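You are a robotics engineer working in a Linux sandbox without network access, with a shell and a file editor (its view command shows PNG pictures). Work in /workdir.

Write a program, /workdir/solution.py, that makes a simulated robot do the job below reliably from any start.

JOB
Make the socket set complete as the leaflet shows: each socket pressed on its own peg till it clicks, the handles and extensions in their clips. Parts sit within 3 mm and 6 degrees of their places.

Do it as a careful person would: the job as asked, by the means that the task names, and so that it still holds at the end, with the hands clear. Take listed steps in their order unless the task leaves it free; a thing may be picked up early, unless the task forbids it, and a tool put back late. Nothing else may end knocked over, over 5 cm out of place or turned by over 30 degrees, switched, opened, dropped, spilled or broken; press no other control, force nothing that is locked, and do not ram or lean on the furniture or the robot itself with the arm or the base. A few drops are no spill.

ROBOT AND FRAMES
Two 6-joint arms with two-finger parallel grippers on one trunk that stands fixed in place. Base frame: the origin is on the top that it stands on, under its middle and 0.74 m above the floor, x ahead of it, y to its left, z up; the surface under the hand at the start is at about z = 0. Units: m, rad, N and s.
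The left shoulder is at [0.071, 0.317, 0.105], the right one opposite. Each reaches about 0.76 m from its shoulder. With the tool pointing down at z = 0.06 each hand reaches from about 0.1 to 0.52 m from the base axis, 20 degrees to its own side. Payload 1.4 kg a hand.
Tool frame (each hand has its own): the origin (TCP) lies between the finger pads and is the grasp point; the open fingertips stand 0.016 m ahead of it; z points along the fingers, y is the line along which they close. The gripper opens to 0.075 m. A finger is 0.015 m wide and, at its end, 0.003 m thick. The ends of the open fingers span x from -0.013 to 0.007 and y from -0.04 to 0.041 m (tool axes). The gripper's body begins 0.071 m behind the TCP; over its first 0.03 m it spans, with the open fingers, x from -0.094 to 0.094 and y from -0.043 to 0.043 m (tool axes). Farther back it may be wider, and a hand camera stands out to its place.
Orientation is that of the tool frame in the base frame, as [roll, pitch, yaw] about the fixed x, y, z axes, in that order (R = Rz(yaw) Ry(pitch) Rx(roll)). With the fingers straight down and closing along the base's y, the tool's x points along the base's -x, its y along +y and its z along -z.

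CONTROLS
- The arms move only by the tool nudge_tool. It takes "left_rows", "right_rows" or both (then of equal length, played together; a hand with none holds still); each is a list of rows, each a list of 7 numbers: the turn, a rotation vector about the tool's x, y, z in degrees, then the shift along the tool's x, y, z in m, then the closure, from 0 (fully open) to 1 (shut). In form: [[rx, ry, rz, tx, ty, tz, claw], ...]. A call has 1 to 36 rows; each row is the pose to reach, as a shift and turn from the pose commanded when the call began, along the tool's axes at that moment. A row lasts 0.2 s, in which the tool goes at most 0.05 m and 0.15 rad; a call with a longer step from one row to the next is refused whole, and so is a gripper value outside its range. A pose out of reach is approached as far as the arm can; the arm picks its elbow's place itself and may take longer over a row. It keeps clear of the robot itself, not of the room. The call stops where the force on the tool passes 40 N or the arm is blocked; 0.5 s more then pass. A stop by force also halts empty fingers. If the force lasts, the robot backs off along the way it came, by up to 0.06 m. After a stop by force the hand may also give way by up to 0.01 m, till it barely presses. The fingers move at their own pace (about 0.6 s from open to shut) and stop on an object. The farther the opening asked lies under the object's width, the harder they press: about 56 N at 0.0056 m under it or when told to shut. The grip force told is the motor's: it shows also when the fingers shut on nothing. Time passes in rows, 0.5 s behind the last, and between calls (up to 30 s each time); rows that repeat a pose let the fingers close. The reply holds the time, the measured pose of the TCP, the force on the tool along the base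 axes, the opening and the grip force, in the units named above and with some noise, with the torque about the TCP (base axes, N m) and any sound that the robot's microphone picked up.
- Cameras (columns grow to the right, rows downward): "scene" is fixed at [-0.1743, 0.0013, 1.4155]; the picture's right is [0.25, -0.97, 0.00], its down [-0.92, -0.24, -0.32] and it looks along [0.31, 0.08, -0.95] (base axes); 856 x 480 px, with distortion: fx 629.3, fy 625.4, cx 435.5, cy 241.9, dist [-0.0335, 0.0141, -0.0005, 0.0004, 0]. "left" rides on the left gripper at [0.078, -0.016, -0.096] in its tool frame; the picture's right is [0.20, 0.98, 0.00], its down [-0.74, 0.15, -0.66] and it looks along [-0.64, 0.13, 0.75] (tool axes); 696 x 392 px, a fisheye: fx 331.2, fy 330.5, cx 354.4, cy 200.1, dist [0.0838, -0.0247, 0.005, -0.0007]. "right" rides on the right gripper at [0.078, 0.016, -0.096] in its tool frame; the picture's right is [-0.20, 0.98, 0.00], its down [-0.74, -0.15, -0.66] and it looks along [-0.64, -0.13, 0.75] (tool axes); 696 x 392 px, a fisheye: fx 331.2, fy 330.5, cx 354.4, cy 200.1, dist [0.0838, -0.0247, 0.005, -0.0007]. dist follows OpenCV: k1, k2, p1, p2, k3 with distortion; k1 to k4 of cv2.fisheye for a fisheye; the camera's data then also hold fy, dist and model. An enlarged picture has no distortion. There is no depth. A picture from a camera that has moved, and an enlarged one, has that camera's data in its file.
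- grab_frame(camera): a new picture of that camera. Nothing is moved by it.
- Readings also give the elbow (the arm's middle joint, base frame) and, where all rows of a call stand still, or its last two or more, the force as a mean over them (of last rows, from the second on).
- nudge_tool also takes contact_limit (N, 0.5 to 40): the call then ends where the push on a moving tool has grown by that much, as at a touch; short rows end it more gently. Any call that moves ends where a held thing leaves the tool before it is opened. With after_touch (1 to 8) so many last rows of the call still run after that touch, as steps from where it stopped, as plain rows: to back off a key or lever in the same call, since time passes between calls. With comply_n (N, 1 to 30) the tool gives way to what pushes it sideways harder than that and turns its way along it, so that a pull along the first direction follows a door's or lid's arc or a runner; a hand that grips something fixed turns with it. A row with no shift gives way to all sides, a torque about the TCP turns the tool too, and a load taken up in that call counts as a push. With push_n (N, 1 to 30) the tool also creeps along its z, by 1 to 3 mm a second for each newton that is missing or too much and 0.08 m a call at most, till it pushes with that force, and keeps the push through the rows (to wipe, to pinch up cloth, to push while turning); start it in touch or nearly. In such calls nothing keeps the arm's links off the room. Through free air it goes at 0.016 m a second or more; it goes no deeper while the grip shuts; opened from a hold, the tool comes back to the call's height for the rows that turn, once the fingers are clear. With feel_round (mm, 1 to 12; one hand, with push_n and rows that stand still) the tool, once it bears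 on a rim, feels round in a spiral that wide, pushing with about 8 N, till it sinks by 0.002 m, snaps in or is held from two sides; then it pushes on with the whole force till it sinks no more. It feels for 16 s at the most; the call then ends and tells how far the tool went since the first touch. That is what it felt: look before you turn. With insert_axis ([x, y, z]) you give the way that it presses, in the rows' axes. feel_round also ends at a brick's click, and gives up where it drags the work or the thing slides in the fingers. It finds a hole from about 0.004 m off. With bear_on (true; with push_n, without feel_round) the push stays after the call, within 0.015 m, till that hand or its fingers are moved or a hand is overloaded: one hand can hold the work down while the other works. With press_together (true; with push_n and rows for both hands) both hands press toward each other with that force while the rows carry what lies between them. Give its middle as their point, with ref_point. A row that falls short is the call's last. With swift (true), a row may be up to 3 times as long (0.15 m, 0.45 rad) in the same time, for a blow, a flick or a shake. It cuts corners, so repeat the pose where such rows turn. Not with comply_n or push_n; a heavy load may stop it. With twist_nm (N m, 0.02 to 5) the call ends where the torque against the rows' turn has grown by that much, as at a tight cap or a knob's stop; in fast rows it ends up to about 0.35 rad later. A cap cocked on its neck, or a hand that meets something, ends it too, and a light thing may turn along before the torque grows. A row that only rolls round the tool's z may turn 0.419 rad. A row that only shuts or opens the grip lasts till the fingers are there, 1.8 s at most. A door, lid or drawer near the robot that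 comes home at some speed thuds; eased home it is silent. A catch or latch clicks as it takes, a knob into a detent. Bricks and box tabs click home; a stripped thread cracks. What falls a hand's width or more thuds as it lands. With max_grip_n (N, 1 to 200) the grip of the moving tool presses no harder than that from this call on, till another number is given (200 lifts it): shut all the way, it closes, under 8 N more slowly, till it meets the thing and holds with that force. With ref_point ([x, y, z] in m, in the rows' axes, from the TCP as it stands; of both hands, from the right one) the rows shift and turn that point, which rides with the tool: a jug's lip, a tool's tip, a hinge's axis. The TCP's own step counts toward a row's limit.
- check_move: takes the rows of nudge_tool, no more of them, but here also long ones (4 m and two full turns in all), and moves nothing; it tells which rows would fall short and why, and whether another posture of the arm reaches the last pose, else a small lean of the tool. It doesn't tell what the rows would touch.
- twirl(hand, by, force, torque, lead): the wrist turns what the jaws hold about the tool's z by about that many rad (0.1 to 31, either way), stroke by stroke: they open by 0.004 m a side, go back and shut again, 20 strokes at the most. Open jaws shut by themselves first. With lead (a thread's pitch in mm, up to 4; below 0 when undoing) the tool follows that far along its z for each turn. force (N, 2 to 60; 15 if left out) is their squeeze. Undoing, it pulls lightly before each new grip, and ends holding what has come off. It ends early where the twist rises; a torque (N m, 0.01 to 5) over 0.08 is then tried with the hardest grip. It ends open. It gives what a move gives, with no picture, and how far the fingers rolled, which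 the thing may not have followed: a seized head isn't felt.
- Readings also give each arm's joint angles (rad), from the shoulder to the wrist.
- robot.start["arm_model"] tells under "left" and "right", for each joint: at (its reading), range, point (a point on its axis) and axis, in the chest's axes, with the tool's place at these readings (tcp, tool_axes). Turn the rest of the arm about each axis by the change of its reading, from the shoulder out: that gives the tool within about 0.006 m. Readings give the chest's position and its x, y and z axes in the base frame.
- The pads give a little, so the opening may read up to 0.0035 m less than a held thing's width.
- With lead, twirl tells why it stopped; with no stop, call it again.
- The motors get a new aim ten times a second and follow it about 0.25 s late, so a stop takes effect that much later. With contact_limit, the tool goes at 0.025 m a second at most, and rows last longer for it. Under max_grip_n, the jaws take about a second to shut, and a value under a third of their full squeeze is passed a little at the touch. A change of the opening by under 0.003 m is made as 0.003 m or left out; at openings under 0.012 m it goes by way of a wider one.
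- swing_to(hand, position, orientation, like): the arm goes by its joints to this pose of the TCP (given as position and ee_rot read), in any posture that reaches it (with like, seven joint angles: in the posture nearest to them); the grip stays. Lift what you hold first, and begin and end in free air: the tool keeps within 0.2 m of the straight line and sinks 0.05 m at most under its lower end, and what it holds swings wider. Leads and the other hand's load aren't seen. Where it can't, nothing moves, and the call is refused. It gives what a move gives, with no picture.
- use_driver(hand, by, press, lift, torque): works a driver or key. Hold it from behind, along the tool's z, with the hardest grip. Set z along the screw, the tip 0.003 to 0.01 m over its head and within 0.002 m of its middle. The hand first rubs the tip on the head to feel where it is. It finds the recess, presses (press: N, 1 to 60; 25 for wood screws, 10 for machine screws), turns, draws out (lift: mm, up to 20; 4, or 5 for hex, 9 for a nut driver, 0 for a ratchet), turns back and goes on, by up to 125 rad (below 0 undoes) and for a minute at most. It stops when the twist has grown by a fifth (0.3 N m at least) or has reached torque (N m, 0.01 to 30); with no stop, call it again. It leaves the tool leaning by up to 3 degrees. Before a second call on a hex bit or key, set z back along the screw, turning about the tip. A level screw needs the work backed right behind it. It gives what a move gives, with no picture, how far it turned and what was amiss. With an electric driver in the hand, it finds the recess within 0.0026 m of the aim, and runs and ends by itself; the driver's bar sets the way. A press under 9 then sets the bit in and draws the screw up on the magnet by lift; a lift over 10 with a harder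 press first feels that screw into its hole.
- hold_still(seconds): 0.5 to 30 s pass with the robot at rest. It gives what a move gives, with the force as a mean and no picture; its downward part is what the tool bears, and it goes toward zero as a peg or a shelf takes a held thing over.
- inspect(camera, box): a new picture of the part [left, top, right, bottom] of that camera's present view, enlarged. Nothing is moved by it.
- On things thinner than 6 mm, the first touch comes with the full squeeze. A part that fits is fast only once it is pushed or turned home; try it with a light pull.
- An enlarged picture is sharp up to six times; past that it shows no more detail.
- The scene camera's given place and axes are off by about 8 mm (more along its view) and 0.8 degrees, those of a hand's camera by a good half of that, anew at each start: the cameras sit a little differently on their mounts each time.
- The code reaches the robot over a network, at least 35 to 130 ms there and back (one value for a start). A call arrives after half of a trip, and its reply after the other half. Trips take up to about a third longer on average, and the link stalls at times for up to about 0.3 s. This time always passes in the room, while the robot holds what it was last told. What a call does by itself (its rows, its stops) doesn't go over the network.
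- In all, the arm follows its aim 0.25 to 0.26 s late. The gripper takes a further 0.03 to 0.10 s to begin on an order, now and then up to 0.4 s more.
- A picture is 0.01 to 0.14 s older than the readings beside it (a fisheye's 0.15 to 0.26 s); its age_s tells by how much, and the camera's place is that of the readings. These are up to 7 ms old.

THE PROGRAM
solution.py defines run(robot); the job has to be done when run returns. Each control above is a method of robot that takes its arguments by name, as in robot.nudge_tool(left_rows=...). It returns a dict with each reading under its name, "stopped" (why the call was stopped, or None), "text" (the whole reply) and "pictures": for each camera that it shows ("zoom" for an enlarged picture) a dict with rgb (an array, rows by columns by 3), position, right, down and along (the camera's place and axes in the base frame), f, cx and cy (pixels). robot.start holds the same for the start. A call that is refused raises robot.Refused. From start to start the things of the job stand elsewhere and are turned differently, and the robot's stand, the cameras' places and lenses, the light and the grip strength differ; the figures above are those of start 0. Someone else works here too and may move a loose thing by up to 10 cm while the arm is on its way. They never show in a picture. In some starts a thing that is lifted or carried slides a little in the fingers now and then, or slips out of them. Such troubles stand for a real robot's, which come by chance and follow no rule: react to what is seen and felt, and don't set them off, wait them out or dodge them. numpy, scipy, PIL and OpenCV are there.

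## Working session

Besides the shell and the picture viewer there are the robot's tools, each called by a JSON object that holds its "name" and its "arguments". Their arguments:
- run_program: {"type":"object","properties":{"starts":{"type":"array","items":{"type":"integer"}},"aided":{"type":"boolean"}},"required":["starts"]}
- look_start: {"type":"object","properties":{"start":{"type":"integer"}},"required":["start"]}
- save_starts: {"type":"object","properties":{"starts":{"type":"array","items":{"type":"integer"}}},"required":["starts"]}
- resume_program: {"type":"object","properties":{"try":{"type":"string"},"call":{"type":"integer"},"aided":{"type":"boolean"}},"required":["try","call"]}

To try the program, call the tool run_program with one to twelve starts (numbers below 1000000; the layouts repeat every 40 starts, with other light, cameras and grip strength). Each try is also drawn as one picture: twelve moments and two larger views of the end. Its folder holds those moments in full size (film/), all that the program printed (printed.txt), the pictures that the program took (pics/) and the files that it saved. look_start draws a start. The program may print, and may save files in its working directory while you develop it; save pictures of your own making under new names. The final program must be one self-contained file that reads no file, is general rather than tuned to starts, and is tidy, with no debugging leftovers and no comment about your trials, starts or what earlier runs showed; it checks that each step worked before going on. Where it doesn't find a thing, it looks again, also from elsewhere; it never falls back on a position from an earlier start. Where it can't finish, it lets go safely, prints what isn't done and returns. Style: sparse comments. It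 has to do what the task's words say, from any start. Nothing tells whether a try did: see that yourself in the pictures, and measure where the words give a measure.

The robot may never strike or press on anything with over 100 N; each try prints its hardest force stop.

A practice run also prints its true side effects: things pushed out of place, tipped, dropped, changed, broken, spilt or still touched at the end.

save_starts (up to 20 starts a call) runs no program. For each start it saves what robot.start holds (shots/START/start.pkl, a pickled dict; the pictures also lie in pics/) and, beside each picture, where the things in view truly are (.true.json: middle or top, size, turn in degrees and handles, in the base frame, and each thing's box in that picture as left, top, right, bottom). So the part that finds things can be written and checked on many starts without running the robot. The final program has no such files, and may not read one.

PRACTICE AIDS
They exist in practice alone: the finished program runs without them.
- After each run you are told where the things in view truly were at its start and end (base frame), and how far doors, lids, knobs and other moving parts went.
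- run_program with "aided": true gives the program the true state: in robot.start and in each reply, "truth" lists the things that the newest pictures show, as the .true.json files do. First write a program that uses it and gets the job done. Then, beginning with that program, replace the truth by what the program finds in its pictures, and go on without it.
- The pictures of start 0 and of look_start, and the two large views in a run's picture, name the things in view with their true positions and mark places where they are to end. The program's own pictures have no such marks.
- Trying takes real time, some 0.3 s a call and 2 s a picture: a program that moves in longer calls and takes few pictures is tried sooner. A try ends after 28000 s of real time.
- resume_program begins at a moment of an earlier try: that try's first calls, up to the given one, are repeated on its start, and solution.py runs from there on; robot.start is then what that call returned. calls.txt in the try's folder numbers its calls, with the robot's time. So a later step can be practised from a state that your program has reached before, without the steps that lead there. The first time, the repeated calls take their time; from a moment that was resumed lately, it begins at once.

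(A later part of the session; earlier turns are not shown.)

```bash
cd /workdir && cat src/i_job.py
```

```text
# ---------------------------------------------------------------- the job

def aligned(actual, wanted, along):
    """The smallest motion that brings a part's axis, and the point so far along it, to where they are wanted."""
    swing = np.cross(actual[:3, 2], wanted[:3, 2])
    return shift(at(wanted, Z * along)) @ turn(swing) @ shift(-at(actual, Z * along))


class Job(Lookout):
    def spot(self, arm, part):
        """Corrects the part's pose from a close view."""
        view = arm.look()
        if part.stray:
            self.sight_holder(arm, view)
            account_for(view, *scenery(self.world, part))
            pose = refine(self.world, part, part.pose[None], [view], self.rng, np.geomspace(2 * MM, 0.5 * MM, 5), free=[1, 1, 0, 0, 0, 1])
            total, seen = evidence(part, pose[None], [view])
            there = total[0] > 0.03 * seen[0]
            note('spot', part.name, total[0] / (seen[0] + 1e-9), seen[0] / part.length / part.radius, (pose - part.pose)[:3, 3] / MM)
        else:
            self.mark_others(part, [view])
            score, pose = polish(part, part.pose, [view], strict=False)
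            there, ends = score > 0.3, 0
            if isinstance(part, Tool):
                ends, slid = slide_along(part, pose, view)
                pose = slid if ends > 0.25 else pose
            note('spot', part.name, score, ends, (pose - part.pose)[:3, 3] / MM)
        if not there:
            part.lose()
            raise Trouble(f'the {part.name} is no longer where it was')
        part.pose = pose

    def pick(self, part, leg):
        arm, grip = leg.arm, inv(part.pose) @ leg.source
        opening = leg.grasp.width + (TAKING_SPARE if leg.merit > TIGHT else LEAVING_SPARE)
        self.travel(arm, arm.joints_for(hovering(arm, leg.source)), opening)
        self.spot(arm, part)
        compare(self, part, part.pose)
        arm.settle(hovering(arm, part.pose @ grip, 10 * MM), Z * TIP, 2 * MM, 3)
        arm.line(part.pose @ grip, learn=False)
        arm.set_opening(0)
        width = arm.reading('gripper_width')
        hold = inv(arm.pose) @ part.pose
        note('  width', arm.hand, (width - leg.grasp.width) / MM, (inv(leg.grasp.hold) @ hold)[:3, 3] / MM, twist(leg.grasp.hold)[3:] / DEG)
        if abs(width + 1.2 * MM - leg.grasp.width) > 4 * MM:
            arm.set_opening(opening)
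            part.lose()
            raise Trouble(f'missed the {part.name}')
        centred = hold.copy()
        centred[1, 2:] = 0, 0
        arm.held, arm.width = part, width
        arm.hold = aligned(hold, centred, at(inv(hold), Z * TIP)[2]) @ hold
        arm.line(hovering(arm, arm.pose))

    def measure_hold(self, arm):
        """Fits the held socket to an enlarged picture."""
        part = arm.held
        pixels = arm.lens.image_of(apply(inv(arm.mount) @ arm.hold, part_surface(part)))
        view = arm.look(np.r_[np.maximum(pixels.min(0) - 15, 0), np.minimum(pixels.max(0) + 15, arm.lens.size)])
        fits = []
        for slide in (0, -6 * MM, 6 * MM, -12 * MM):
            start = view.tool @ arm.hold @ shift(Z * slide)
            fits.append(fit_part(part, view, start, view.tool @ shift(Z * 0.008), [3 * MM, 1.5 * MM, 2 * MM, 0.01, 0.012, 0.01]))
            if fits[-1].share > 0.6:
                break
        fit = max(fits, key=lambda fit: fit.share)
        hold = inv(view.tool) @ fit.pose
        note('  hold', len(fits), fit.inliers, fit.share, twist(hold @ inv(arm.hold))[3:] / DEG, (hold - arm.hold)[:3, 3] / MM)
        if fit.share < 0.36:
            raise Trouble(f'the {part.name} has shifted in the fingers')
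        arm.hold = hold

    def line_up(self, arm):
        """Brings the held part over its mount; gives the tool's pose with the part at home."""
        part = arm.held
        arm.line(raised(aligned(arm.pose @ arm.hold, self.world.home(part), part.datum) @ arm.pose, part.clearance + 5 * MM))
        view = arm.look()
        self.follow_holder(arm, view)
        compare(self, arm.held, view.tool @ arm.hold)
        return aligned(view.tool @ arm.hold, self.world.home(part), part.datum) @ arm.pose

    def lower(self, arm, goal):
        datum = at(arm.hold, Z * arm.held.datum)
        arm.settle(raised(goal, arm.held.clearance), datum, 1.2 * MM, 6)
        arm.clicked = False
        arm.line(goal, step=0.004, learn=False)
        note('  down', (at(arm.pose, datum) - at(goal, datum)) / MM, arm.reading('ft_force'), (arm.pose @ arm.hold)[2, 2] / DEG)

    def press(self, arm, goal):
        """Pushes the held socket down ever harder until it clicks, unless it stands on top of its peg."""
        foot, relaxed = arm.hold[:3, 3], arm.aim
        for force in (14, 18, 22):
            if arm.clicked:
                break
            arm.push(foot, -Z * force)
            miss = at(arm.pose, foot) - at(goal, foot)
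            note('  push', force, miss / MM, arm.reading('ft_force'))
            if miss[2] > 6.5 * MM or norm(miss[:2]) > 5 * MM:
                break
        if arm.aim_known:
            arm.send([relaxed] * 2)

    def release(self, arm, spare):
        arm.set_opening(arm.reading('gripper_width') + spare + 1.5 * MM)
        arm.held = None
        arm.line(hovering(arm, arm.pose))

    def seat_socket(self, arm):
        """The picture leaves a held socket's distance a little open, so a miss is followed by nearer and farther guesses."""
        part = arm.held
        for farther in np.array([-1, -3, 0.5, -2, 2, -4.5]) * MM:
            self.measure_hold(arm)
            seen = arm.hold
            sight = seen[:3, 3] - arm.mount[:3, 3]
            arm.hold = shift(sight * farther / norm(np.cross(sight, seen[:3, 2]))) @ seen
            goal = self.line_up(arm)
            self.lower(arm, goal)
            self.press(arm, goal)
            if arm.clicked:
                part.pose, part.seated = self.world.home(part), True
                self.release(arm, LEAVING_SPARE)
                return
            arm.line(raised(goal, 30 * MM))
            arm.hold = seen
        raise Trouble(f'the {part.name} does not click home')

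    def seat_tool(self, arm):
        """Dips the tool's thick end between the end stops, draws it back against its stop and beds the whole in the clips."""
        part = arm.held
        goal, home = self.line_up(arm), self.world.home(part)
        axis = home[:3, 2]
        dipped = home @ shift(-X * 1.5 * MM) @ about(Y, 12 * MM / part.length) @ inv(home) @ goal
        self.lower(arm, shift(axis * 3.5 * MM) @ dipped)
        state(self, arm, 'dip')
        arm.line(shift(-axis * 9 * MM) @ dipped, step=0.004, learn=False)
        state(self, arm, 'draw')
        stop = at(inv(goal @ arm.hold) @ arm.pose, arm.hold[:3, 3])[2]
        arm.line(shift(axis * (stop - 2 * MM) - Z * 2 * MM) @ goal, step=0.004, learn=False)
        state(self, arm, 'lay')
        arm.push(at(arm.hold, Z * part.datum), -12 * Z - axis)
        state(self, arm, 'push')
        arm.relax()
        part.pose = home
        self.release(arm, LEAVING_SPARE)
        self.check_tool(part)

    def side_view(self, part):
        """A view of the tool's clips from the side, by the arm that has the better one."""
        home = self.world.home(part)
        axis = apply(home, np.outer(np.linspace(-0.01, part.length + 0.01, 7), Z))
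        choices = []
        for arm in self.arms:
            joints, quality = self.view_choices(arm, axis, 5000)
            sight = unit(at(arm.pose_for(joints), arm.mount[:3, 3]) - at(home, Z * np.mean(part.sections[1][:2])))
            merit = quality.min(1) + quality.mean(1) - abs(sight @ home[:3, 2]) - 2 * abs(sight[:, 2] - 0.75)
            choices.append((merit.max() + 0.15 * arm.aim_known, arm, joints[merit.argmax()]))
        _, arm, joints = max(choices, key=lambda item: item[0])
        self.travel(arm, joints, 5 * MM)
        view = arm.look()
        self.follow_holder(arm, view)
        return view

    def check_tool(self, part):
        """Looks whether a tool lies level between its end stops; if it seems not to, further views have a vote."""
        votes = 0
        for _ in range(3):
            view, home = self.side_view(part), self.world.home(part)
            score = agreement(part, home @ shift(np.outer([-2, 0, 2], Z * MM)), [view], strict=False).max()
            slope = shaft_slope(part, home, view)
            note('  check', score, slope / DEG)
            compare(self, part, part.pose)
            votes += 1 if score > 0.33 and -1.4 * DEG < slope < 2 * DEG else -1
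            if votes not in (-1, 0):
                break
        part.seated = votes > 0
        if not part.seated:
            part.lose()

    def set_down(self, arm, rest):
        part = arm.held
        goal = aligned(arm.pose @ arm.hold, rest, part.length / 2) @ arm.pose
        arm.settle(raised(goal, 8 * MM), Z * TIP, 3 * MM, 2)
        arm.line(raised(goal, -2.5 * MM), learn=False)
        part.pose = shift(rest[:3, 3] * [1, 1, 0]) if rest[2, 2] > 0.7 else rest
        self.release(arm, TAKING_SPARE)
        if part.stray:
            part.lose()

    def carry(self, leg):
        part, arm = leg.part, leg.arm
        self.pick(part, leg)
        self.travel(arm, arm.joints_for(hovering(arm, leg.target)))
        if leg.rest is not None:
            self.set_down(arm, leg.rest)
        elif isinstance(part, Socket):
            self.seat_socket(arm)
        else:
            self.seat_tool(arm)

    def put_back(self, arm):
        """Sets the held part down on the table, in whichever way its grasp allows."""
        part, grasp = arm.held, Grasp(arm.hold, arm.width, 0.0)
        for stance in part.stances:
            places = resting_places(self.world, part, stance, self.rng, 40)
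            choices = [approaches(self.world, arm, part, place, [grasp]) for place in places]
            usable = [(merits[0] + 4 * self.rng.random(), place, tools[0]) for place, (merits, tools) in zip(places, choices) if merits[0] > TIGHT]
            if usable:
                _, place, tool = max(usable, key=lambda item: item[0])
                self.travel(arm, arm.joints_for(hovering(arm, tool)))
                part.stray = True
                return self.set_down(arm, place)
        raise Trouble(f'no place to set the {part.name} down')

    def recover(self):
        """Gets the hands clear and empty after a setback."""
        for arm in self.arms:
            self.get_clear(arm)
            for _ in range(3):
                if arm.held:
                    with suppress(Trouble):
                        self.put_back(arm)
                    self.get_clear(arm)

    def put_home(self, part):
        setbacks = 0
        for attempt in range(12):
            if part.seated or setbacks > 5:
                break
            try:
                if part.pose is None and not self.find(part):
                    break
                leg = plan_leg(self.world, part, self.rng, whim=min(setbacks, 4), good_enough=max(6 - 2 * attempt, -3))
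                if leg.part is None:
                    note('NO WAY', part.name, part.middle / MM)
                    break
                note('LEG', leg.part.name, leg.arm.hand, leg.merit, 'home' if leg.rest is None else 'rest')
                self.carry(leg)
            except Trouble as trouble:
                setbacks += 1
                note('TROUBLE', str(trouble))
                self.recover()
        checkpoint(self, part.name)

    def complete(self):
        self.survey()
        checkpoint(self, 'survey')
        for _ in range(3):
            for part in self.world.parts:
                self.put_home(part)
            for part in self.world.parts:
                if isinstance(part, Tool) and part.seated:
                    self.check_tool(part)
            if all(part.seated for part in self.world.parts):
                break

    def withdraw(self):
        for arm in self.arms:
            self.travel(arm, arm.parking)
```

```bash
cd /workdir && cat src/h_look.py src/f_zstray.py
```

```text
# ---------------------------------------------------------------- looking around

def levelled(pose, eye):
    """The pose, swung about the eye that saw it until it lies flat, and set on the table."""
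    pose = shift(eye) @ turn(np.cross(pose[:3, 2], Z)) @ shift(-eye) @ pose
    return shift(pose[:3, 3] * [1, 1, 0]) @ about(Z, np.arctan2(pose[1, 0], pose[0, 0]))


class Lookout:
    """Chooses views, keeps the arms calibrated and finds things."""

    def __init__(self, robot):
        self.robot = robot
        self.arms = [Arm(robot, 'left'), Arm(robot, 'right')]
        self.world = World(self.arms)
        self.rng = np.random.default_rng(0)

    def travel(self, arm, goal, opening=None):
        opening = arm.opening if opening is None else opening
        for other in self.arms:
            if other is not arm and abs(other.joints - other.parking).max() > 0.1:
                other.swing(self.world.route(other, other.parking, other.opening, self.rng))
                other.aim_known = False
        if not arm.aim_known:
            arm.resync()
        arm.swing(self.world.route(arm, goal, opening, self.rng), opening)

    def get_clear(self, arm):
        """Lifts a hand that has been stopped, step by step along the freest of the ways that lead up."""
        for _ in range(6):
            pose = arm.pose
            if pose[2, 3] > 0.07 and self.world.slack(arm, arm.joints[None], arm.opening)[0] > 6 * MM:
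                return
            ways = unit(np.vstack([Z, Z + self.rng.normal(0, 0.8, (80, 3))]))
            ways = ways[arm.reaches(shift(0.025 * ways) @ pose, 0.0)]
            if len(ways):
                room = sum(self.world.slack(arm, arm.joints_for(shift(step * ways) @ pose), arm.opening).clip(max=0.01)
                           for step in (0.008, 0.025))
                with suppress(Trouble):
                    arm.line(shift(0.025 * ways[np.argmax(room + 0.03 * ways[:, 2])]) @ pose, learn=False)

    def draw_in(self):
        for arm in self.arms:
            arm.resync(rise=0.01)
            goal = arm.parking
            arm.swing([np.r_[arm.joints[0], goal[1:5], arm.joints[5]], goal], opening=5 * MM)

    def view_choices(self, arm, points, count=2500):
        """Random joint poses, and how well each of them shows each point."""
        r, bearing, z, yaw, tilt = self.rng.uniform([0.11, -1.9, 0.115, -1.8, -0.15], [0.45, 1.9, 0.19, 1.8, 0.5], (count, 5)).T
        places = arm.base[:3, 3] * [1, 1, 0] + np.c_[r * np.cos(bearing), r * np.sin(bearing), z]
        tools = downward(places, bearing + yaw, tilt) @ about(X, self.rng.normal(0, 0.1, count))
        tools = tools[arm.reaches(tools, 0.08) & (places[:, 0] > 0.09)]
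        tools = tools[self.world.slack(arm, arm.joints_for(tools), 5 * MM, wary=True) > 0.02]
        local = apply(inv(tools @ arm.mount), points)
        rays = at(tools, arm.mount[:3, 3])[:, None] - points
        distance, slant = norm(rays, axis=-1), np.arccos(unit(rays)[..., 2])
        pixels = arm.lens.image_of(local)
        tip = arm.lens.image_of(at(inv(arm.mount), Z * 0.016))
        behind_fingers = pixels[..., 1] > tip[1] - 25 + 0.5 * np.maximum(abs(pixels[..., 0] - tip[0]) - 30, 0)
        visible = arm.lens.inside(pixels, 18) & ~behind_fingers & ~self.world.hidden(at(tools, arm.mount[:3, 3]), points)
        quality = visible * np.clip((0.42 - distance) / 0.17, 0, 1)
        return arm.joints_for(tools), quality * np.clip(np.minimum(slant - 0.2, 1.1 - slant) / 0.2, 0, 1)

    def tour(self, arm, stops):
        """Visits the joint poses, nearest first, and yields a picture from each."""
        stops = list(stops)
        while stops:
            stop = stops.pop(np.argmin([norm((q - arm.joints) * [2, 1, 1, 1, 1, 1]) for q in stops]))
            try:
                self.travel(arm, stop, 5 * MM)
            except Trouble as trouble:
                note('TOUR', str(trouble))
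                for stopped in self.arms:
                    self.get_clear(stopped)
                continue
            yield arm.look()

    def mark_others(self, part, views):
        """Strikes the holder, the leaflet and the other parts from the views' backdrops."""
        world = self.world
        solids = [solid for other in world.parts if other is not part and other.pose is not None for _, solid in part_solids(other, other.pose)]
        solids += tiles(world.holder, -HOLDER_HALF, HOLDER_HALF, [0, RIM_TOP])
        solids += tiles(world.leaflet @ about(X, LEAFLET_LEAN), LEAFLET_SIZE * [-0.5, 0], LEAFLET_SIZE * [0.5, 0.5], [0])
        for view in views:
            view.backdrop = np.where(silhouette(view, solids, 2), -1, view.codes)

    def fit_holder(self, arm, view, start, loose):
        poses = {part: view.tool @ arm.hold if part is arm.held else part.pose for part in self.world.parts}
        solids = [solid for part, pose in poses.items() if pose is not None for _, solid in part_solids(part, pose)]
        spread, reaches = ((0.03, 0.1), (20, 12, 8, 5, 3, 2, 2)) if loose else ((0.003, 0.012), (8, 5, 3, 2))
        fit = fit_edges(view, lambda T: holder_edges(self.world.parts, at(inv(T), view.eye)), start, view.tool,
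                        np.repeat(spread, 3), reaches, silhouette(view, solids, 3) | (view.codes < 0))
        note('   holder', loose, fit.inliers, fit.share, (inv(view.tool) @ fit.pose @ inv(start) @ view.tool)[:3, 3] / MM)
        return fit if fit.inliers > (200 if loose else 60) and fit.share > 0.45 else None

    def sight_holder(self, arm, view, search=False):
        """Corrects the view's pose by the holder's print, and the arm's calibration with it."""
        world = self.world
        start = search_holder(view, world.parts, world.holder, 0.07, 10 * DEG) if search else world.holder
        fit = self.fit_holder(arm, view, start, search)
        if fit is None:
            return False
        view.pose = world.holder @ inv(fit.pose) @ view.pose
        view.tool = view.pose @ inv(arm.mount)
        arm.calibrate(view.joints, view.pose, fit.information)
        return True

    def follow_holder(self, arm, view):
        """Sights the holder in a view that must show it, and takes its place anew if it has been moved."""
        world = self.world
        if self.sight_holder(arm, view):
            return
        fit = self.fit_holder(arm, view, search_holder(view, world.parts, world.holder, 0.11, 15 * DEG), loose=True)
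        if fit:
            note('MOVED', (levelled(fit.pose, view.eye) - world.holder)[:3, 3] / MM)
            world.holder = levelled(fit.pose, view.eye)
            for part in world.parts:
                if part.seated:
                    part.pose = world.home(part)
            self.sight_holder(arm, view)

    def find_holder(self):
        """Turns each hand towards the table's middle, and takes the holder's place from the better view of it."""
        world = self.world
        for swing in (0.7, 1.05, 0.3):
            found = []
            for arm in self.arms:
                arm.swing([arm.parking - np.eye(6)[0] * arm.side * swing])
                view = arm.look()
                arm.swing([arm.parking])
                guess = search_holder(view, world.parts, shift(X * 0.3) @ about(Z, -np.pi / 2), 0.36, 20 * DEG)
                fit = self.fit_holder(arm, view, guess, loose=True)
                if fit:
                    found.append((fit.inliers, levelled(fit.pose, view.eye)))
            if found:
                world.holder = max(found, key=lambda item: item[0])[1]
                world.table_middle = world.holder[:3, 3]
                return
        raise Trouble('the holder is not to be found')

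    def calibrate(self, arm, count=10):
        """Sights the holder from postures that differ widely, and gives the views."""
        spots = apply(self.world.holder, grid(np.linspace(-0.16, 0.16, 7), np.linspace(-0.085, 0.085, 4), [0]))
        views = []
        for batch in (1, 2, count - 3, 3, 3):
            if len(arm.sightings) > count - 3:
                break
            joints, quality = self.view_choices(arm, spots)
            shown = quality.mean(1)
            keep = shown > (0.55 if batch > 1 else 0.8) * shown.max()
            joints, shown = joints[keep], shown[keep]
            taken = [q for q, _, _ in arm.sightings]
            stops = []
            for _ in range(batch):
                novelty = np.min([norm((joints - q) * [1, 1.5, 1.5, 2, 2, 0.8], axis=1) for q in taken + stops] or [shown], 0)
                stops.append(joints[novelty.argmax()])
            for view in self.tour(arm, stops):
                views.append(view)
                if not self.sight_holder(arm, view, search=len(arm.sightings) < 4):
                    self.sight_holder(arm, view, search=True)
        if len(arm.sightings) < count / 2:
            raise Trouble(f'the {arm.hand} hand cannot make out the holder')
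        return views

    def scan(self, spots, sides=2.0):
        """Takes views that together show each spot from more than one side."""
        cells = np.unique(np.round(spots / 0.03), axis=0) * 0.03 + Z * 0.02
        need = np.full(len(cells), sides)
        views = []
        for arm in sorted(self.arms, key=lambda a: -abs(a.joints - a.parking).max()):
            own = cells[:, 1] * arm.side > -0.05
            if need[own].sum() < 3:
                continue
            joints, quality = self.view_choices(arm, cells)
            stops = []
            while len(joints):
                gain = np.minimum(quality, need)[:, own].sum(1)
                best = gain.argmax()
                if gain[best] < min(6, 0.12 * len(cells)):
                    break
                stops.append(joints[best])
                need = np.maximum(need - quality[best], 0)
                quality[norm(joints - joints[best], axis=1) < 0.5] = 0
            for view in self.tour(arm, stops):
                self.sight_holder(arm, view)
                views.append(view)
        return views

    def survey(self):
        """Finds the holder, the leaflet and the parts."""
        world = self.world
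        self.draw_in()
        self.find_holder()
        views = [view for arm in self.arms for view in self.calibrate(arm)]
        world.leaflet = search_leaflet(views, world.holder)
        spots = world.free(world.spots())
        views += self.scan(spots[(abs(spots[:, :2] - [0.295, world.table_middle[1]]) < [0.255, 0.54]).all(1)])
        for arm in self.arms:
            arm.gain = white_balance([view for view in views if view.arm is arm], world.holder)
        views = [view.arm.place_view(view) for view in views]
        for part in sorted(world.parts, key=lambda p: (-p.length, -p.radius)):
            self.identify(part, views, spots)

    def identify(self, part, views, spots):
        """Whether the part rests on one of the spots in its ordinary way."""
        self.mark_others(part, views)
        spots = self.world.free(spots)
        score, pose = locate(part, views, spots) if len(spots) else (0, None)
        note('  identify', part.name, score * 10)
        if score > 0.45:
            part.pose, part.stray = pose, False
        return score > 0.45

    def find(self, part):
        """Looks for a part in widening circles, and has a closer look at what seems to be it."""
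        world, views = self.world, []
        for radius in (0.12, 0.25, 2.0):
            spots = world.spots(part.last_seen, radius + part.length / 3)
            views += self.scan(spots)
            for needed in (0.12, 0.22):
                score, pose = seek(world, part, views, spots, self.rng)
                if score < needed:
                    break
                middle = at(pose, Z * part.length / 2)
                spots = world.spots(middle, 0.02 + part.length / 2)
                if needed < 0.2:
                    views += self.scan(spots, 3.0)
            else:
                resting = abs(pose[2, 2] - part.rest[2, 2]) < 0.15 and middle[2] < at(part.rest, Z * part.length / 2)[2] + 6 * MM
                if not (resting and self.identify(part, views, spots)):
                    part.pose, part.stray = pose @ about(Z, np.arctan2(pose[2, 1], pose[2, 0])), True
                compare(self, part, part.pose)
                return True
        return False

# ---------------------------------------------------------------- a dropped part, in any pose

SHEEN = 35


def scenery(world, without):
    """The known things as (colour, points of a convex piece): first what lies flat, then what stands up."""
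    holder = world.holder
    flat = [('table', piece) for piece in tiles(shift(Y * holder[1, 3]), *TABLE, [0])]
    flat += [('rim', piece) for piece in tiles(holder, -HOLDER_HALF, HOLDER_HALF, [0, RIM_TOP])]
    flat += [('plate', piece) for piece in tiles(holder, RIM_WIDTH - HOLDER_HALF, HOLDER_HALF - RIM_WIDTH, [RIM_TOP])]
    flat += [(None, piece) for lean in (0, LEAFLET_LEAN)
             for piece in tiles(world.leaflet @ about(X, lean), LEAFLET_SIZE * [-0.51, 0], LEAFLET_SIZE * [0.51, 0.7], [0])]
    flat += [('bar' if colour == 'steel' else colour, apply(holder, grid([u0 * MM, u1 * MM], np.array([v - width / 2, v + width / 2]) * MM, [PLATE])))
             for u0, u1, v, width, colour in PRINTED_BARS]
    flat += [('bar', apply(holder @ shift(np.r_[PRINTED_DISC[:2], 0] * MM), cylinder(PRINTED_DISC[2] * MM, [PLATE])))]
    flat += [(None, apply(shift(arm.base[:3, 3] * [1, 1, 0]), grid([-0.04, 0.04], [-0.105, 0.105], [0]))) for arm in world.arms]
    standing = [(None, place * [1, 1, 0] + cylinder(0.05, [0, 0.1])) for place in [world.pole] + [arm.base[:3, 3] for arm in world.arms]]
    for part in world.parts:
        home = world.home(part)
        if isinstance(part, Socket):
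            ring = max(part.top_radius, 11 * MM) + 0.7 * MM
            flat += [('steel', apply(home, grid([-9 * MM, 9 * MM], -ring - np.array([4, 13]) * MM, [0]))),
                     (part.colour, apply(home, cylinder(ring + 1.5 * MM, [0]))), ('plate', apply(home, cylinder(ring - 1.5 * MM, [0])))]
            standing += [(part.colour, apply(home, cylinder(PEG_RADIUS, [0, PEG_TOP - PLATE])))] * (not part.seated)
        else:
            standing += [('clip', apply(holder, middle + half * grid(*[[-1, 1]] * 3))) for middle, half in part.mounts]
        if part is not without and part.pose is not None:
            standing += part_solids(part, part.pose)
    return flat, standing


def account_for(view, flat, standing):
    """Notes for each pixel how far off the nearest known thing is, and how well the known things explain its colour."""
    names = [None, *SHADES]
    labels = np.zeros(view.codes.shape, np.uint8)
    view.depth = np.full(view.codes.shape, 9, np.float32)
    distances = [norm(points.mean(0) - view.eye) for _, points in standing]
    for distance, (colour, points) in [(9, piece) for piece in flat] + sorted(zip(distances, standing), key=lambda item: -item[0]):
        for polygon in outlines(view, [points]):
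            cv2.fillConvexPoly(labels, polygon, names.index('metal' if colour == 'steel' else colour))
            cv2.fillConvexPoly(view.depth, polygon, distance)
    view.explained = np.zeros(view.codes.shape, np.float32)
    for label in np.unique(labels):
        near = cv2.dilate(np.uint8(labels == label), np.ones((5, 5), np.uint8))
        view.explained = np.fmax(view.explained, near * (likeness(names[label], SHEEN)[view.codes] if label else 1))
    view.explained = cv2.morphologyEx(view.explained, cv2.MORPH_CLOSE, np.ones((3, 3), np.uint8))


def skin(part):
    """Samples of the side that faces x and of both ends, as points, normals, areas and colours."""
    samples = []
    for z0, z1, r, colour in part.sections:
        count = int((z1 - z0) / (part.length / 14 + 3 * MM)) + 1
        for point in on_side([-70, -36, 0, 36, 70], r, z0 + (np.arange(count) + 0.5) * (z1 - z0) / count):
            samples.append((point, point * [1, 1, 0] / r, 0.63 * r * (z1 - z0) / count, 'metal' if (z0, colour) == (0, 'black') else colour or 'steel'))
    for way, z, (_, _, r, colour) in ((-1, 0, part.sections[0]), (1, part.length, part.sections[-1])):
        samples += [(point, way * Z, 0.5 * r * r, colour or 'steel') for point in on_side(range(0, 360, 60), 0.75 * r, [z])]
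    return [np.array(column) for column in zip(*samples)]


def evidence(part, poses, views):
    """How much that is otherwise unexplained the part accounts for at each pose, and how much of it is seen there."""
    points, normals, areas, colours = skin(part)
    total, seen = np.zeros((2, len(poses)))
    middles = at(poses, Z * part.length / 2)
    for view in views:
        near = nearness(view, middles) * view.inside(view.project(middles), -60)
        k = np.flatnonzero(near)
        eyes = ((view.eye - middles[k])[:, None] @ poses[k, :3, :3])[:, 0]
        frames = poses[k] @ about(Z, np.arctan2(eyes[:, 1], eyes[:, 0]))
        places, outward = apply(frames, points), normals @ frames[:, :3, :3].swapaxes(1, 2)
        distance = norm(view.eye - places, axis=-1)
        sight = (view.eye - places) / distance[..., None]
        facing = (sight * outward).sum(-1)
        x, y = np.moveaxis(np.clip(view.project(places) + 0.5, 0, view.size - 1).astype(int), -1, 0)
        codes, like = view.codes[y, x], np.zeros(x.shape)
        for colour in set(colours):
            like[:, colours == colour] = likeness('metal' if colour == 'steel' else colour, SHEEN)[codes[:, colours == colour]]
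        # Steel mirrors its surroundings, except where it mirrors the sky.
        sure = np.where(colours == 'steel', np.clip(2 * (2 * facing * outward[..., 2] - sight[..., 2]) + 0.5, 0, 1), 1)
        weight = near[k, None] * np.maximum(facing, 0) * areas * (codes >= 0) * (distance < view.depth[y, x])
        total[k] += np.nansum(weight * (like * (1 - view.explained[y, x]) - sure * (0.5 * (1 - like) + 0.1 * (colours == 'steel'))), 1)
        seen[k] += weight.sum(1)
    return total, seen


def grounded(world, part, poses):
    """The poses, moved to rest on the table, or to lie at most a little above the holder's plate."""
    heights, radii = np.array([(z, r) for z0, z1, r, _ in part.sections for z in (z0, z1)]).T
    rings = apply(poses, np.outer(heights, Z))
    outside = (abs(apply(inv(world.holder), rings)[..., :2]) - HOLDER_HALF).max(-1)
    gap = (rings[..., 2] - radii * norm(poses[:, None, :2, 2], axis=-1) - PLATE * (outside < 0)).min(1)
    return raised(poses, np.clip(gap, 0, 0.05 * (outside.min(1) < 0)) - gap)


def refine(world, part, poses, views, rng, spreads, free=1.0):
    """Breeds the best pose from the given ones."""
    centre = shift(Z * part.length / 2)
    for spread in spreads:
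        best = poses[np.argsort(-evidence(part, poses, views)[0])[:int(8 + 15000 * spread)]]
        middles = np.repeat(best, 12, 0) @ centre
        moves = rng.normal(0, spread, (len(middles), 6)) * free * np.repeat([1, 2 / part.length], 3)
        middles[:, :3, :3] = turn(moves[:, 3:])[:, :3, :3] @ middles[:, :3, :3]
        poses = np.vstack([best, grounded(world, part, shift(moves[:, :3]) @ middles @ inv(centre))])
    return poses[evidence(part, poses, views)[0].argmax()]


def seek(world, part, views, spots, rng):
    """The likeliest pose of the part above the spots, as (score, pose)."""
    things = scenery(world, part)
    points = (spots[:, None] + np.outer([0.012, 0.024, 0.036, 0.048, 0.06], Z)).reshape(-1, 3)
    strange, count = np.zeros((2, len(points)))
    for view in views:
        account_for(view, *things)
        x, y = np.clip(view.project(points) + 0.5, 0, view.size - 1).astype(int).T
        like = np.max([likeness(colour, SHEEN)[view.codes] for colour in ('metal', part.key[3])], 0)
        weight = nearness(view, points) * (view.codes[y, x] >= 0) * (norm(points - view.eye, axis=1) < view.depth[y, x])
        strange += weight * cv2.blur(np.nan_to_num(like) * (1 - view.explained), (7, 7))[y, x]
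        count += weight
    seeds = points[rng.choice(np.argsort(-strange / (count + 1))[:300], 9000)]
    yaw, pitch, along = rng.uniform([-np.pi, -1, 0.15], [np.pi, 1, 0.85], (len(seeds), 3)).T
    pitch = np.pi / 2 + pitch * (np.pi / 2 if isinstance(part, Socket) else 0.4)
    poses = shift(seeds) @ about(Z, yaw) @ about(Y, pitch) @ shift(-np.outer(along, Z * part.length))
    centre = shift(Z * part.length / 2)
    pose = refine(world, part, grounded(world, part, poses), views, rng, np.geomspace(6 * MM, 1.5 * MM, 7))
    turns = np.array([0 * X, 2 * X, X, -X, Y, -Y][:6 if isinstance(part, Socket) else 2]) * np.pi / 2
    poses = np.array([refine(world, part, start[None], views, rng, np.geomspace(3 * MM, 0.5 * MM, 10))
                      for start in grounded(world, part, pose @ centre @ turn(turns) @ inv(centre))])
    total, seen = evidence(part, poses, views)
    best = total.argmax()
    note('  seek', part.name, 100 * total / (seen + part.length * part.radius), at(poses[best], centre[:3, 3]) / MM, poses[best, :3, 2])
    return total[best] / (seen[best] + part.length * part.radius), poses[best]
```

```bash
cd /workdir && cat src/f_world.py src/g_plan.py
```

```text
# ---------------------------------------------------------------- clearance and routes

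def hand_spheres(opening):
    """The gripper as rows of x, y, z and radius in the tool's frame."""
    rows = []
    for z in (16, 10, 4, -2, -10, -20, -30, -42, -54):
        back = np.interp(z, [-54, -49, -39, -20, 1, 16], [-97, -80, -60, -40, -20, -6])
        thick = np.interp(z, [-54, -30, -10, 16], [22, 14, 7, 3])
        for x in np.linspace(back, 7, int((7 - back) / (7 if z > -15 else 16)) + 2):
            rows += [(x, side * (opening / 2 / MM + y), z, 0) for side in (-1, 1) for y in (0, thick)]
    rows += [(x, y, -78, 16) for x in np.linspace(-86, 0, 6) for y in np.linspace(-34, 34, 5)]
    rows += [(x, y, -108, 21) for x in (30, 58, 86) for y in (-18, 18)]
    rows += [(-44, 0, z, 32) for z in (-110, -140, -170)]
    return np.array(rows) * MM


def outlines(view, solids):
    """The outlines of convex solids, given by their points, that lie before the camera."""
    return [cv2.convexHull((view.project(points) + 0.5).clip(-5e3, 5e3).astype(np.int32))
            for points in solids if ((points - view.eye) @ view.pose[:3, 2]).min() > 0]


def silhouette(view, solids, grow):
    mask = np.zeros(view.size[::-1], np.uint8)
    for polygon in outlines(view, solids):
        cv2.fillConvexPoly(mask, polygon, 1)
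    return cv2.dilate(mask, np.ones((2 * grow + 1,) * 2, np.uint8)) > 0


def hand_cover(view):
    """The pixels of a hand camera's view that its own fingers cover, and the picture's border."""
    points = hand_spheres(view.opening)[:, :3]
    solids = [points[(side * points[:, 1] > 0) & (points[:, 2] > low) & (points[:, 2] < high)]
              for side in (-1, 1) for low, high in ((-0.021, 0.02), (-0.06, -0.019))]
    solids.append(grid([-0.09, 0.007], np.linspace(-0.045, 0.045, 5), [-0.064, -0.075]))
    mask = silhouette(view, [apply(view.tool, solid) for solid in solids], 4)
    return np.pad(mask[3:-3, 3:-3], 3, constant_values=True)


def cylinder(radius, heights):
    return on_side(range(0, 360, 20), radius, heights)


def part_solids(part, pose):
    """The part as short cylinders, each with its colour."""
    return [(colour, apply(pose, cylinder(r, z))) for z0, z1, r, colour in part.sections
            for ends in [np.linspace(z0, z1, int((z1 - z0) / 0.04) + 2)] for z in zip(ends, ends[1:])]


def tiles(pose, low, high, heights):
    """A flat box in pieces that are small enough to stay convex in a fisheye's picture."""
    counts = np.ceil((high - low) / 0.065)
    size = (high - low) / counts
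    return [apply(pose, grid([x, x + size[0]], [y, y + size[1]], heights)) for x, y in low + grid(*map(np.arange, counts)) * size]


def part_surface(part):
    return np.array([(r * np.cos(a), r * np.sin(a), z) for z0, z1, r, _ in part.sections
                     for z, a in grid(np.linspace(z0, z1, int((z1 - z0) / 0.015) + 2), np.arange(8) * np.pi / 4)])


# Spheres of the links as joint frame, x, y, z and radius.
LINK_SPHERES = ([(1, 0, 0, z, 40) for z in range(120, 240, 36)] + [(2, 0, 0, 0, 50), (2, -48, 0, 0, 46)]
                + [(2, -60, 0, z, 36) for z in range(40, 220, 42)]
                + [(3, 0, 0, 0, 44), (3, 0, 0, 74, 38), (3, -38, 0, 74, 40), (3, -72, 0, 74, 40)])
LINK_RADII = np.array([row[4] for row in LINK_SPHERES]) * MM


def link_centres(arm, q):
    frames = [arm.base @ frame for frame in joint_frames(q + arm.errors[6:12])[:4]]
    return np.stack([at(frames[j], np.array(p) * MM) for j, *p, _ in LINK_SPHERES], -2)


def gaps(points, centres, radii):
    """Distance from each point to the nearest of the spheres."""
    squares = (points ** 2).sum(-1)[..., None] + (centres ** 2).sum(-1)[:, None] - 2 * points @ centres.swapaxes(1, 2)
    return (np.sqrt(np.maximum(squares, 0)) - radii).min(-1)


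@dataclass
class Obstacle:
    """A box, or a cylinder about z, given by its middle's pose and half sizes, and the room to leave around it."""
    pose: np.ndarray
    half: np.ndarray
    room: float

    def distance(self, points):
        local = abs((points - self.pose[:3, 3]) @ self.pose[:3, :3])
        if len(self.half) == 2:
            local = np.stack([np.hypot(local[..., 0], local[..., 1]), local[..., 2]], -1)
        beyond = local - self.half
        return norm(np.maximum(beyond, 0), axis=-1) + np.minimum(beyond.max(-1), 0) - self.room


def part_obstacles(part, pose, room):
    return [Obstacle(pose @ shift(Z * (z0 + z1) / 2), np.array([r, (z1 - z0) / 2]), room)
            for z0, z1, r, _ in part.sections]


def rounded_box(x, z, *sizes):
    return Obstacle(shift([x * MM, 0, z * MM]), np.multiply(sizes[:3], MM), sizes[3] * MM)


def guard_slack(q, opening, side, load):
    """Room from the hand and its load to the arm's own foot and upper arm, as the robot's guard reckons it."""
    y = opening / 2 / MM
    half = np.array([(-1, y - 2, -3, 15), (-35, y - 3, -59, 32), (0, y + 16, -55, 14), (-55, 31, -77, 17), (-5, 38, -75, 9), (-47, 6, -177, 32)])
    spheres = np.vstack([np.vstack([half, half * [1, -1, 1, 1], (84, -19 * side, -112, 18), (73, 0, -111, 3)]) * MM, load])
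    frames = joint_frames(q)
    points = apply(frames[-1], spheres[:, :3])
    turned = apply(inv(frames[1]), points)
    distances = [rounded_box(-3, -77, 20, 83, 24, 21).distance(points), rounded_box(-9, 22, 8, 0, 23, 46).distance(turned),
                 rounded_box(-15, 115, 30, 9, 144, 18).distance(turned)]
    return (distances - spheres[:, 3]).min((0, 2)) - 5 * MM


TABLE_HALF_WIDTH = 0.615
TABLE = np.array([[-0.04, -0.6], [0.66, 0.6]])
PARKED_HAND = np.array([(x, 0, z) for x in (-0.06, 0, 0.06) for z in (-0.02, -0.09)])


class World:
    """What is known to stand where."""

    def __init__(self, arms):
        self.arms = arms
        self.parts = make_parts()
        self.holder = None
        self.table_middle = None
        self.leaflet = None

    def home(self, part):
        return self.holder @ part.home

    @property
    def pole(self):
        return np.mean([(a.base @ inv(a.read_base))[:3, 3] for a in self.arms], 0) * [1, 1, 0]

    def fixtures(self):
        """Tall things, which the whole arm has to avoid."""
        foot, width = self.holder @ shift(Y * (HOLDER_HALF[1] - 0.01)), 0.7
        if self.leaflet is not None:
            foot, width = self.leaflet, LEAFLET_SIZE[0]
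        sheet = foot @ about(X, LEAFLET_LEAN) @ shift([0, LEAFLET_SIZE[1] / 2, -0.08])
        wall = shift([0, self.table_middle[1] - TABLE_HALF_WIDTH - 1, 0])
        return [Obstacle(sheet, np.r_[width / 2, LEAFLET_SIZE[1] / 2, 0.08], 0.01),
                Obstacle(shift(self.pole), np.array([0.05, 0.06]), 0.0),
                Obstacle(shift(self.pole) @ about(Y, -0.18), np.array([0.038, 1.0]), 0.0), Obstacle(wall, np.array([3.0, 1.0, 3.0]), 0.0)]

    def obstacles(self, without=(), wary=False):
        """Low things, which only the hand can meet. If wary, a part that is missing may stand anywhere."""
        floor = TALLEST * (wary and any(part.pose is None for part in self.parts))
        found = [Obstacle(shift(Z * (floor - 1)), np.ones(3), -4 * MM),
                 Obstacle(self.holder @ shift(Z * PLATE / 2), np.r_[HOLDER_HALF, PLATE / 2], -2 * MM)]
        for a in self.arms:
            foot = shift(a.base[:3, 3] * [1, 1, 0])
            found += [Obstacle(foot, np.array([0.042, 0.1]), 0.0), Obstacle(foot, np.array([0.037, 0.102, 0.003]), -4 * MM)]
        for part in self.parts:
            if part.pose is not None and part not in without:
                found += part_obstacles(part, part.pose, 0.0 if part.seated else 2 * MM)
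            found += [Obstacle(self.holder @ shift(middle), half, 0.0) for middle, half in part.mounts]
        return found

    def slack(self, arm, q, opening, without=(), wary=False):
        """Least distance from the arm at each of the joint poses q to anything else, up to 0.05 m."""
        load = np.pad(apply(arm.hold, part_surface(arm.held)), ((0, 0), (0, 1))) if arm.held else np.zeros((0, 4))
        spheres = np.vstack([hand_spheres(opening), load])
        tools = arm.pose_for(q)
        points, radii = apply(tools, spheres[:, :3]), spheres[:, 3]
        least = np.full(len(q), 0.05)
        fixtures = self.fixtures()
        obstacles = fixtures + self.obstacles([*without, arm.held], wary)
        for group in (spheres[:, 2] < -0.025, spheres[:, 2] >= -0.025):
            some, sizes = points[:, group], radii[group]
            middles = some.mean(1)
            extent = (norm(some[0] - middles[0], axis=1) + sizes).max()
            for obstacle in obstacles:
                near = obstacle.distance(middles) - extent < least
                if near.any():
                    least[near] = np.minimum(least[near], (obstacle.distance(some[near]) - sizes).min(1))
        links = link_centres(arm, q)
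        for fixture in fixtures:
            least = np.minimum(least, (fixture.distance(links) - LINK_RADII).min(1))
        outer = (radii > 0) | (np.arange(len(radii)) % 7 == 0)
        mine, sizes = points[:, outer], radii[outer]
        least = np.minimum(least, guard_slack(q, opening, arm.side, load))
        other = next(a for a in self.arms if a is not arm)
        theirs = np.vstack([link_centres(other, other.parking), apply(other.pose_for(other.parking), PARKED_HAND)])
        mine, sizes = np.concatenate([mine, links], 1), np.r_[sizes, LINK_RADII]
        least = np.minimum(least, (gaps(mine, theirs[None], 0.065) - sizes).min(1))
        for refused in arm.refused:
            least[abs(q - refused).max(1) < 0.06] = -0.01
        return least

    def neighbours(self, part, reach):
        """The loose parts within reach of this one, nearest first."""
        surface = apply(part.pose, part_surface(part))
        gap = {other: min(thing.distance(surface).min() for thing in part_obstacles(other, other.pose, 0))
               for other in self.parts if other is not part and other.pose is not None and not other.seated}
        return sorted((other for other in gap if gap[other] < reach), key=gap.get)

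    def spots(self, centre=None, radius=2.0):
        """Points of the table in front of the leaflet, within a circle."""
        spots = grid(np.arange(-0.03, 0.66, 0.004), self.table_middle[1] + np.arange(-0.6, 0.6, 0.004), [0])
        spots = spots[(abs(apply(inv(self.leaflet), spots)[:, :2] - [0, 0.09]) > [LEAFLET_SIZE[0] / 2, 0.09]).any(1)]
        return spots if centre is None else spots[norm((spots - centre)[:, :2], axis=1) < radius]

    def free(self, spots):
        """Those of the spots on which nothing is known to stand."""
        free = (abs(apply(inv(self.holder), spots)[:, :2]) > HOLDER_HALF).any(1)
        for part in self.parts:
            if part.pose is not None and not part.seated:
                for thing in part_obstacles(part, part.pose, 6 * MM):
                    free &= thing.distance(spots + Z * thing.pose[2, 3]) > 0
        return spots[free]

    def hidden(self, eyes, points):
        """Whether the leaflet lies between each eye and each point."""
        if self.leaflet is None:
            return np.zeros((len(eyes), len(points)), bool)
        to_sheet = inv(self.leaflet @ about(X, LEAFLET_LEAN))
        a, b = apply(to_sheet, eyes)[:, None], apply(to_sheet, points)[None]
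        crossing = a + (b - a) * (a[..., 2:] / (a[..., 2:] - b[..., 2:] + 1e-9))
        return (a[..., 2] * b[..., 2] < 0) & (abs(crossing[..., 0]) < LEAFLET_SIZE[0] / 2)

    def route(self, arm, goal, opening, rng, margin=0.018):
        """Joint waypoints to the goal that keep clear of everything."""
        start = arm.joints

        def slack(q):
            return self.slack(arm, q, max(opening, arm.width if arm.held else arm.opening), wary=True)

        ends = slack(np.array([start, goal]))

        def clear(a, b):
            q = np.linspace(a, b, int(abs(b - a).max() / 0.06) + 2)
            tools = arm.pose_for(q)[:, :3, 3]
            need = margin
            for end, room in zip((start, goal), ends):
                need = np.minimum(need, room - 0.002 + 0.2 * norm(tools - arm.pose_for(end)[:3, 3], axis=1))
            return bool((slack(q) > need).all())

        if clear(start, goal):
            return [goal]
        for rise in (0.02, 0.04, 0.065, 0.1):
            a, b = (q - np.eye(6)[1] * rise / norm(forward(q)[:2, 3]) for q in (start, goal))
            if min(joint_room(a), joint_room(b)) > 0.03 and clear(a, b) and clear(start, a) and clear(b, goal):
                return [a, b, goal]
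        vias = start + np.clip(rng.uniform(-0.3, 1.3, (500, 1)), 0, 1) * (goal - start)
        vias[:, 1:5] += rng.random((500, 1)) * (arm.parking - vias)[:, 1:5]
        vias += rng.normal(0, 1, (500, 6)) * rng.uniform(0.02, 0.4, (500, 1))
        vias = vias[(joint_room(vias) > 0.05) & (abs(vias[:, 1:4].sum(1) - np.pi) < 0.9)]
        vias = vias[slack(vias) > margin]
        vias = vias[np.argsort(norm(vias - start, axis=1) + norm(vias - goal, axis=1))]
        outward, inward = [], []
        for via in vias:
            first, last = clear(start, via), clear(via, goal)
            if first and last:
                return [via, goal]
            outward += [via] * first
            inward += [via] * last
            pairs = [(via, q) for q in inward[-6:]] * first + [(q, via) for q in outward[-6:]] * last
            for pair in pairs:
                if clear(*pair):
                    return [*pair, goal]
        if margin > 0.008:
            return self.route(arm, goal, opening, rng, 0.6 * margin)
        raise Trouble(f'no clear route for the {arm.hand} arm')


# ---------------------------------------------------------------- grasps

TIP = 16 * MM
HOVER = 40 * MM
TAKING_SPARE, LEAVING_SPARE = 13 * MM, 7 * MM
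TIGHT = -10  # merits below this are of grasps that may brush something
HOVER_EYE = np.array([0.078, 0, -0.136])


def raised(T, height):
    return shift(np.multiply.outer(height, Z)) @ T


def hovering(arm, T, height=HOVER):
    """The tool's pose so high above T. Fingers that point at the arm's own foot also draw back from it."""
    back = -T[..., :3, 2] * [1, 1, 0]
    inward = (back * unit((T - arm.base)[..., :3, 3] * [1, 1, 0])).sum(-1, keepdims=True)
    return shift(np.asarray(height)[..., None] * (Z + back * np.clip((inward - 0.42) / 0.1, 0, 1))) @ T


@dataclass
class Grasp:
    hold: np.ndarray  # the part's pose in the tool's frame
    width: float
    cost: float


def tool_grasps(part):
    grips = np.r_[part.grips, part.balance + np.arange(-40, 41, 10) * MM] if part.stray else part.grips
    grips = [z for z in grips if any(z0 + 5 * MM < z < z1 - 5 * MM and colour for z0, z1, _, colour in part.sections)]
    found = []
    for along, flip, tilt, roll, depth in grid(grips, [0, np.pi], np.array([0, 15, 28]) * DEG, np.array([0, -12, 12]) * DEG, [5.5 * MM, 11 * MM]):
        radius = part.radius_at(along)
        beyond = min(at(part.rest, Z * along)[2] - 6 * MM * tilt - abs(roll) * (radius + 6 * MM) - 0.5 * MM, depth)
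        tool = (about(Z, roll) @ shift(Z * along) @ about(Y, -np.pi / 2) @ about(Z, flip)
                @ shift(Z * beyond) @ about(Y, -tilt) @ shift(-Z * TIP))
        sights = unit(apply(inv(tool), [Z * corners[0, 0] for _, corners in part.borders]) - HOVER_EYE)
        steepness = ((1 - (sights @ tool[2, :3]) ** 2) ** 2 * (sights[:, 0] < -0.2)).max()
        cost = 100 * abs(along - part.balance) if part.stray else 5 * (1 - steepness)
        found.append(Grasp(inv(tool), 2 * radius, 12 * abs(roll) + 3 * abs(tilt - 10 * DEG) + (depth < 6 * MM) + cost))
    return found


def socket_grasps(part, leans):
    """Grasps at the given angles between the fingers and the way from the socket's top to its foot."""
    narrow = part.top_radius < part.sections[0][2] and not part.deep
    found = []
    for lean in np.multiply(leans, DEG):
        if abs(np.sin(lean)) > 0.85:
            places = [10 * MM] if narrow else np.arange(max(part.balance, 30 * MM) - 10 * MM * part.deep, part.length - 7 * MM, 10 * MM)
            offsets = [(along, 0, depth, 300 * (8 * MM - depth)) for along, depth in grid(places, [4 * MM, 8 * MM])]
        else:
            along = 12 * MM if abs(lean) > 2 else part.length - (13 if narrow else 17) * MM
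            offsets = [(along, -6 * MM * min(np.sin(lean), 0), 0, 4 * abs(np.arctan(np.tan(lean)) - 15 * DEG))]
        for along, aside, depth, cost in offsets:
            tool = shift(Z * along) @ about(Y, np.pi - lean) @ shift([aside, 0, depth - TIP])
            found.append(Grasp(inv(tool), 2 * part.radius_at(along), cost))
    return found


def present_stance(part):
    """The part's present way of resting on the table, and the grasps for moving it so."""
    if isinstance(part, Tool):
        return part.rest, tool_grasps(part)
    if not part.toppled:
        return part.rest, socket_grasps(part, [-45, -36, -24, -12, 0, 10, 20, 30, 40])
    if part.pose[2, 2] < -0.7:
        return part.upside_down, socket_grasps(part, [-170, -160, 170])
    return part.on_its_side, socket_grasps(part, [-140, -115, -90, -65, -45, 45, 65, 90, 115, 140])


def next_stance(part):
    """The way of resting that rights a toppled socket by one step, and the grasps for turning it so."""
    leans = np.array([-56, -50, -44, -38, -25, 25, 38, 44, 50, 56])
    if part.pose[2, 2] < -0.7:
        return part.on_its_side, socket_grasps(part, np.sign(leans) * 180 - leans)
    edge = shift(X * part.sections[0][2])
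    return edge @ about(Y, 0.45 * np.arctan2(edge[0, 3], part.balance)) @ inv(edge), socket_grasps(part, leans)


def approaches(world, arm, part, pose, grasps, seating=False):
    """For each grasp, the merit and the pose of the best tool pose for the part at this place."""
    spare = LEAVING_SPARE if seating else TAKING_SPARE
    spins = np.arange(36 if isinstance(part, Socket) else 1) * 10 * DEG
    tools = (pose @ about(Z, spins))[None] @ inv(np.array([grasp.hold for grasp in grasps]))[:, None]
    merits = np.full(tools.shape[:2], -np.inf)
    possible = (tools[..., 2, 2] < -0.5) & arm.reaches(raised(tools, -4 * MM)) & arm.reaches(hovering(arm, tools))
    widths = np.array([grasp.width for grasp in grasps])
    for width in set(widths[possible.any(1)]):
        chosen = possible & (widths == width)[:, None]
        q = arm.joints_for(hovering(arm, tools[chosen], [[0], [0.012], [0.025], [HOVER]]))
        slack = world.slack(arm, q.reshape(-1, 6), width + spare, without=[part]).reshape(4, -1).min(0)
        slack = np.minimum(slack, world.slack(arm, q[0], width - 2 * MM, without=[part]))
        if seating:
            pressing = q[0] + arm.yielding(q[0], at(inv(tools[chosen]), at(pose, Z * part.datum)), -18 * Z)
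            slack = np.minimum(slack, guard_slack(pressing, width, arm.side, np.zeros((0, 4))))
        strain = (2 * abs(q[0, :, 4]) + 0.7 * q[0, :, 5] ** 2 + 10 * np.maximum(0.2 - joint_room(q).min(0), 0))
        merit = 6 + np.minimum(slack, 9 * MM) / MM - strain
        merits[chosen] = np.select([slack > 1.5 * MM, slack > -4.5 * MM], [merit, 2 * (slack / MM + TIGHT) + merit], -np.inf)
    best = merits.argmax(1)
    return merits[np.arange(len(best)), best], tools[np.arange(len(best)), best]


def options(world, part, pose, grasps, seating=False):
    return {arm: approaches(world, arm, part, pose, grasps, seating) for arm in world.arms}


@dataclass
class Leg:
    """One carry of a part by one arm."""
    merit: float = -np.inf
    part: Part = None
    arm: Arm = None
    grasp: Grasp = None
    source: np.ndarray = None
    target: np.ndarray = None
    rest: np.ndarray = None  # the part's pose at the end, if that is not its home


def best_of(legs):
    return max([Leg(), *legs], key=lambda leg: leg.merit)


def best_leg(part, grasps, sources, targets, rest=None):
    legs = []
    for arm in sources:
        merits = np.minimum(sources[arm][0], targets[arm][0]) - [grasp.cost for grasp in grasps]
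        k = merits.argmax()
        legs.append(Leg(merits[k], part, arm, grasps[k], sources[arm][1][k], targets[arm][1][k], rest))
    return best_of(legs)


def resting_places(world, part, stance, rng, count):
    """Free poses on the table where the part can be set down for a new grip."""
    x, y, yaw = rng.uniform([0.13, -0.45, -np.pi], [0.45, 0.45, np.pi], (1500, 3)).T
    poses = shift(np.c_[x, y + world.table_middle[1], 0 * x]) @ about(Z, yaw) @ shift(
        -at(stance, Z * part.length / 2) * [1, 1, 0]) @ stance
    axis = apply(poses, np.outer(np.linspace(0, part.length, 6), Z))
    things = world.fixtures() + world.obstacles([part])[1:]
    room = np.min([thing.distance(axis).min(1) for thing in things], 0) - part.radius
    reach = np.array([norm(axis.mean(1) - arm.base[:3, 3], axis=1) for arm in world.arms])
    ends = [part.pose, world.home(part)][:1 + (not part.toppled)]
    needed = np.argmin([norm(at(T, Z * part.length / 2) - [arm.base[:3, 3] for arm in world.arms], axis=1) for T in ends], 1)
    awkward = abs(reach[needed] - 0.32).max(0) + np.maximum(0.06 - room, 0) * 2 + 0.04 * rng.random(len(x))
    awkward += 0.1 * norm(axis.mean(1) - world.holder[:3, 3], axis=1)
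    return poses[room > 0.02][np.argsort(awkward[room > 0.02])[:count]]


def plan_shift(world, part, rng, worth, to_beat=-np.inf):
    """The best carry to a free place on the table; worth tells how good a place is to go on from."""
    stance, grasps = present_stance(part)
    sources = options(world, part, part.pose, grasps)
    best, limit = Leg(), best_leg(part, grasps, sources, sources).merit
    if limit > to_beat:
        for tried, pose in enumerate(resting_places(world, part, stance, rng, 40)):
            leg = best_leg(part, grasps, sources, options(world, part, pose, grasps), pose)
            if leg.merit > best.merit:
                leg.merit = min(leg.merit, worth(pose))
                best = best_of([best, leg])
            if best.merit > min(limit, 10) - 0.25 * tried:
                break
    return best if best.merit > to_beat else Leg()


def plan_leg(world, part, rng, whim, good_enough):
    """The next carry: of the part to its goal, else to a better place to go on from, else of a neighbour out of its way."""
    if part.stray:
        stance, grasps = next_stance(part) if part.toppled else present_stance(part)
        goals = [(pose, options(world, part, pose, grasps)) for pose in resting_places(world, part, stance, rng, 24)]
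    else:
        grasps = present_stance(part)[1]
        goals = [(None, options(world, part, world.home(part), grasps, seating=True))]
    for grasp in grasps:
        grasp.cost += whim * rng.random()

    def onward(pose):
        sources = options(world, part, pose, grasps)
        return best_of(best_leg(part, grasps, sources, targets, rest) for rest, targets in goals)

    best = onward(part.pose)
    if best.merit < good_enough:
        best = best_of([best, plan_shift(world, part, rng, lambda pose: onward(pose).merit, best.merit + 3)])
    for neighbour in world.neighbours(part, 0.07):
        if best.merit < TIGHT:
            best = best_of([best, plan_shift(world, neighbour, rng, lambda pose: 100 * norm(pose[:3, 3] - part.middle), TIGHT)])
    return best
```

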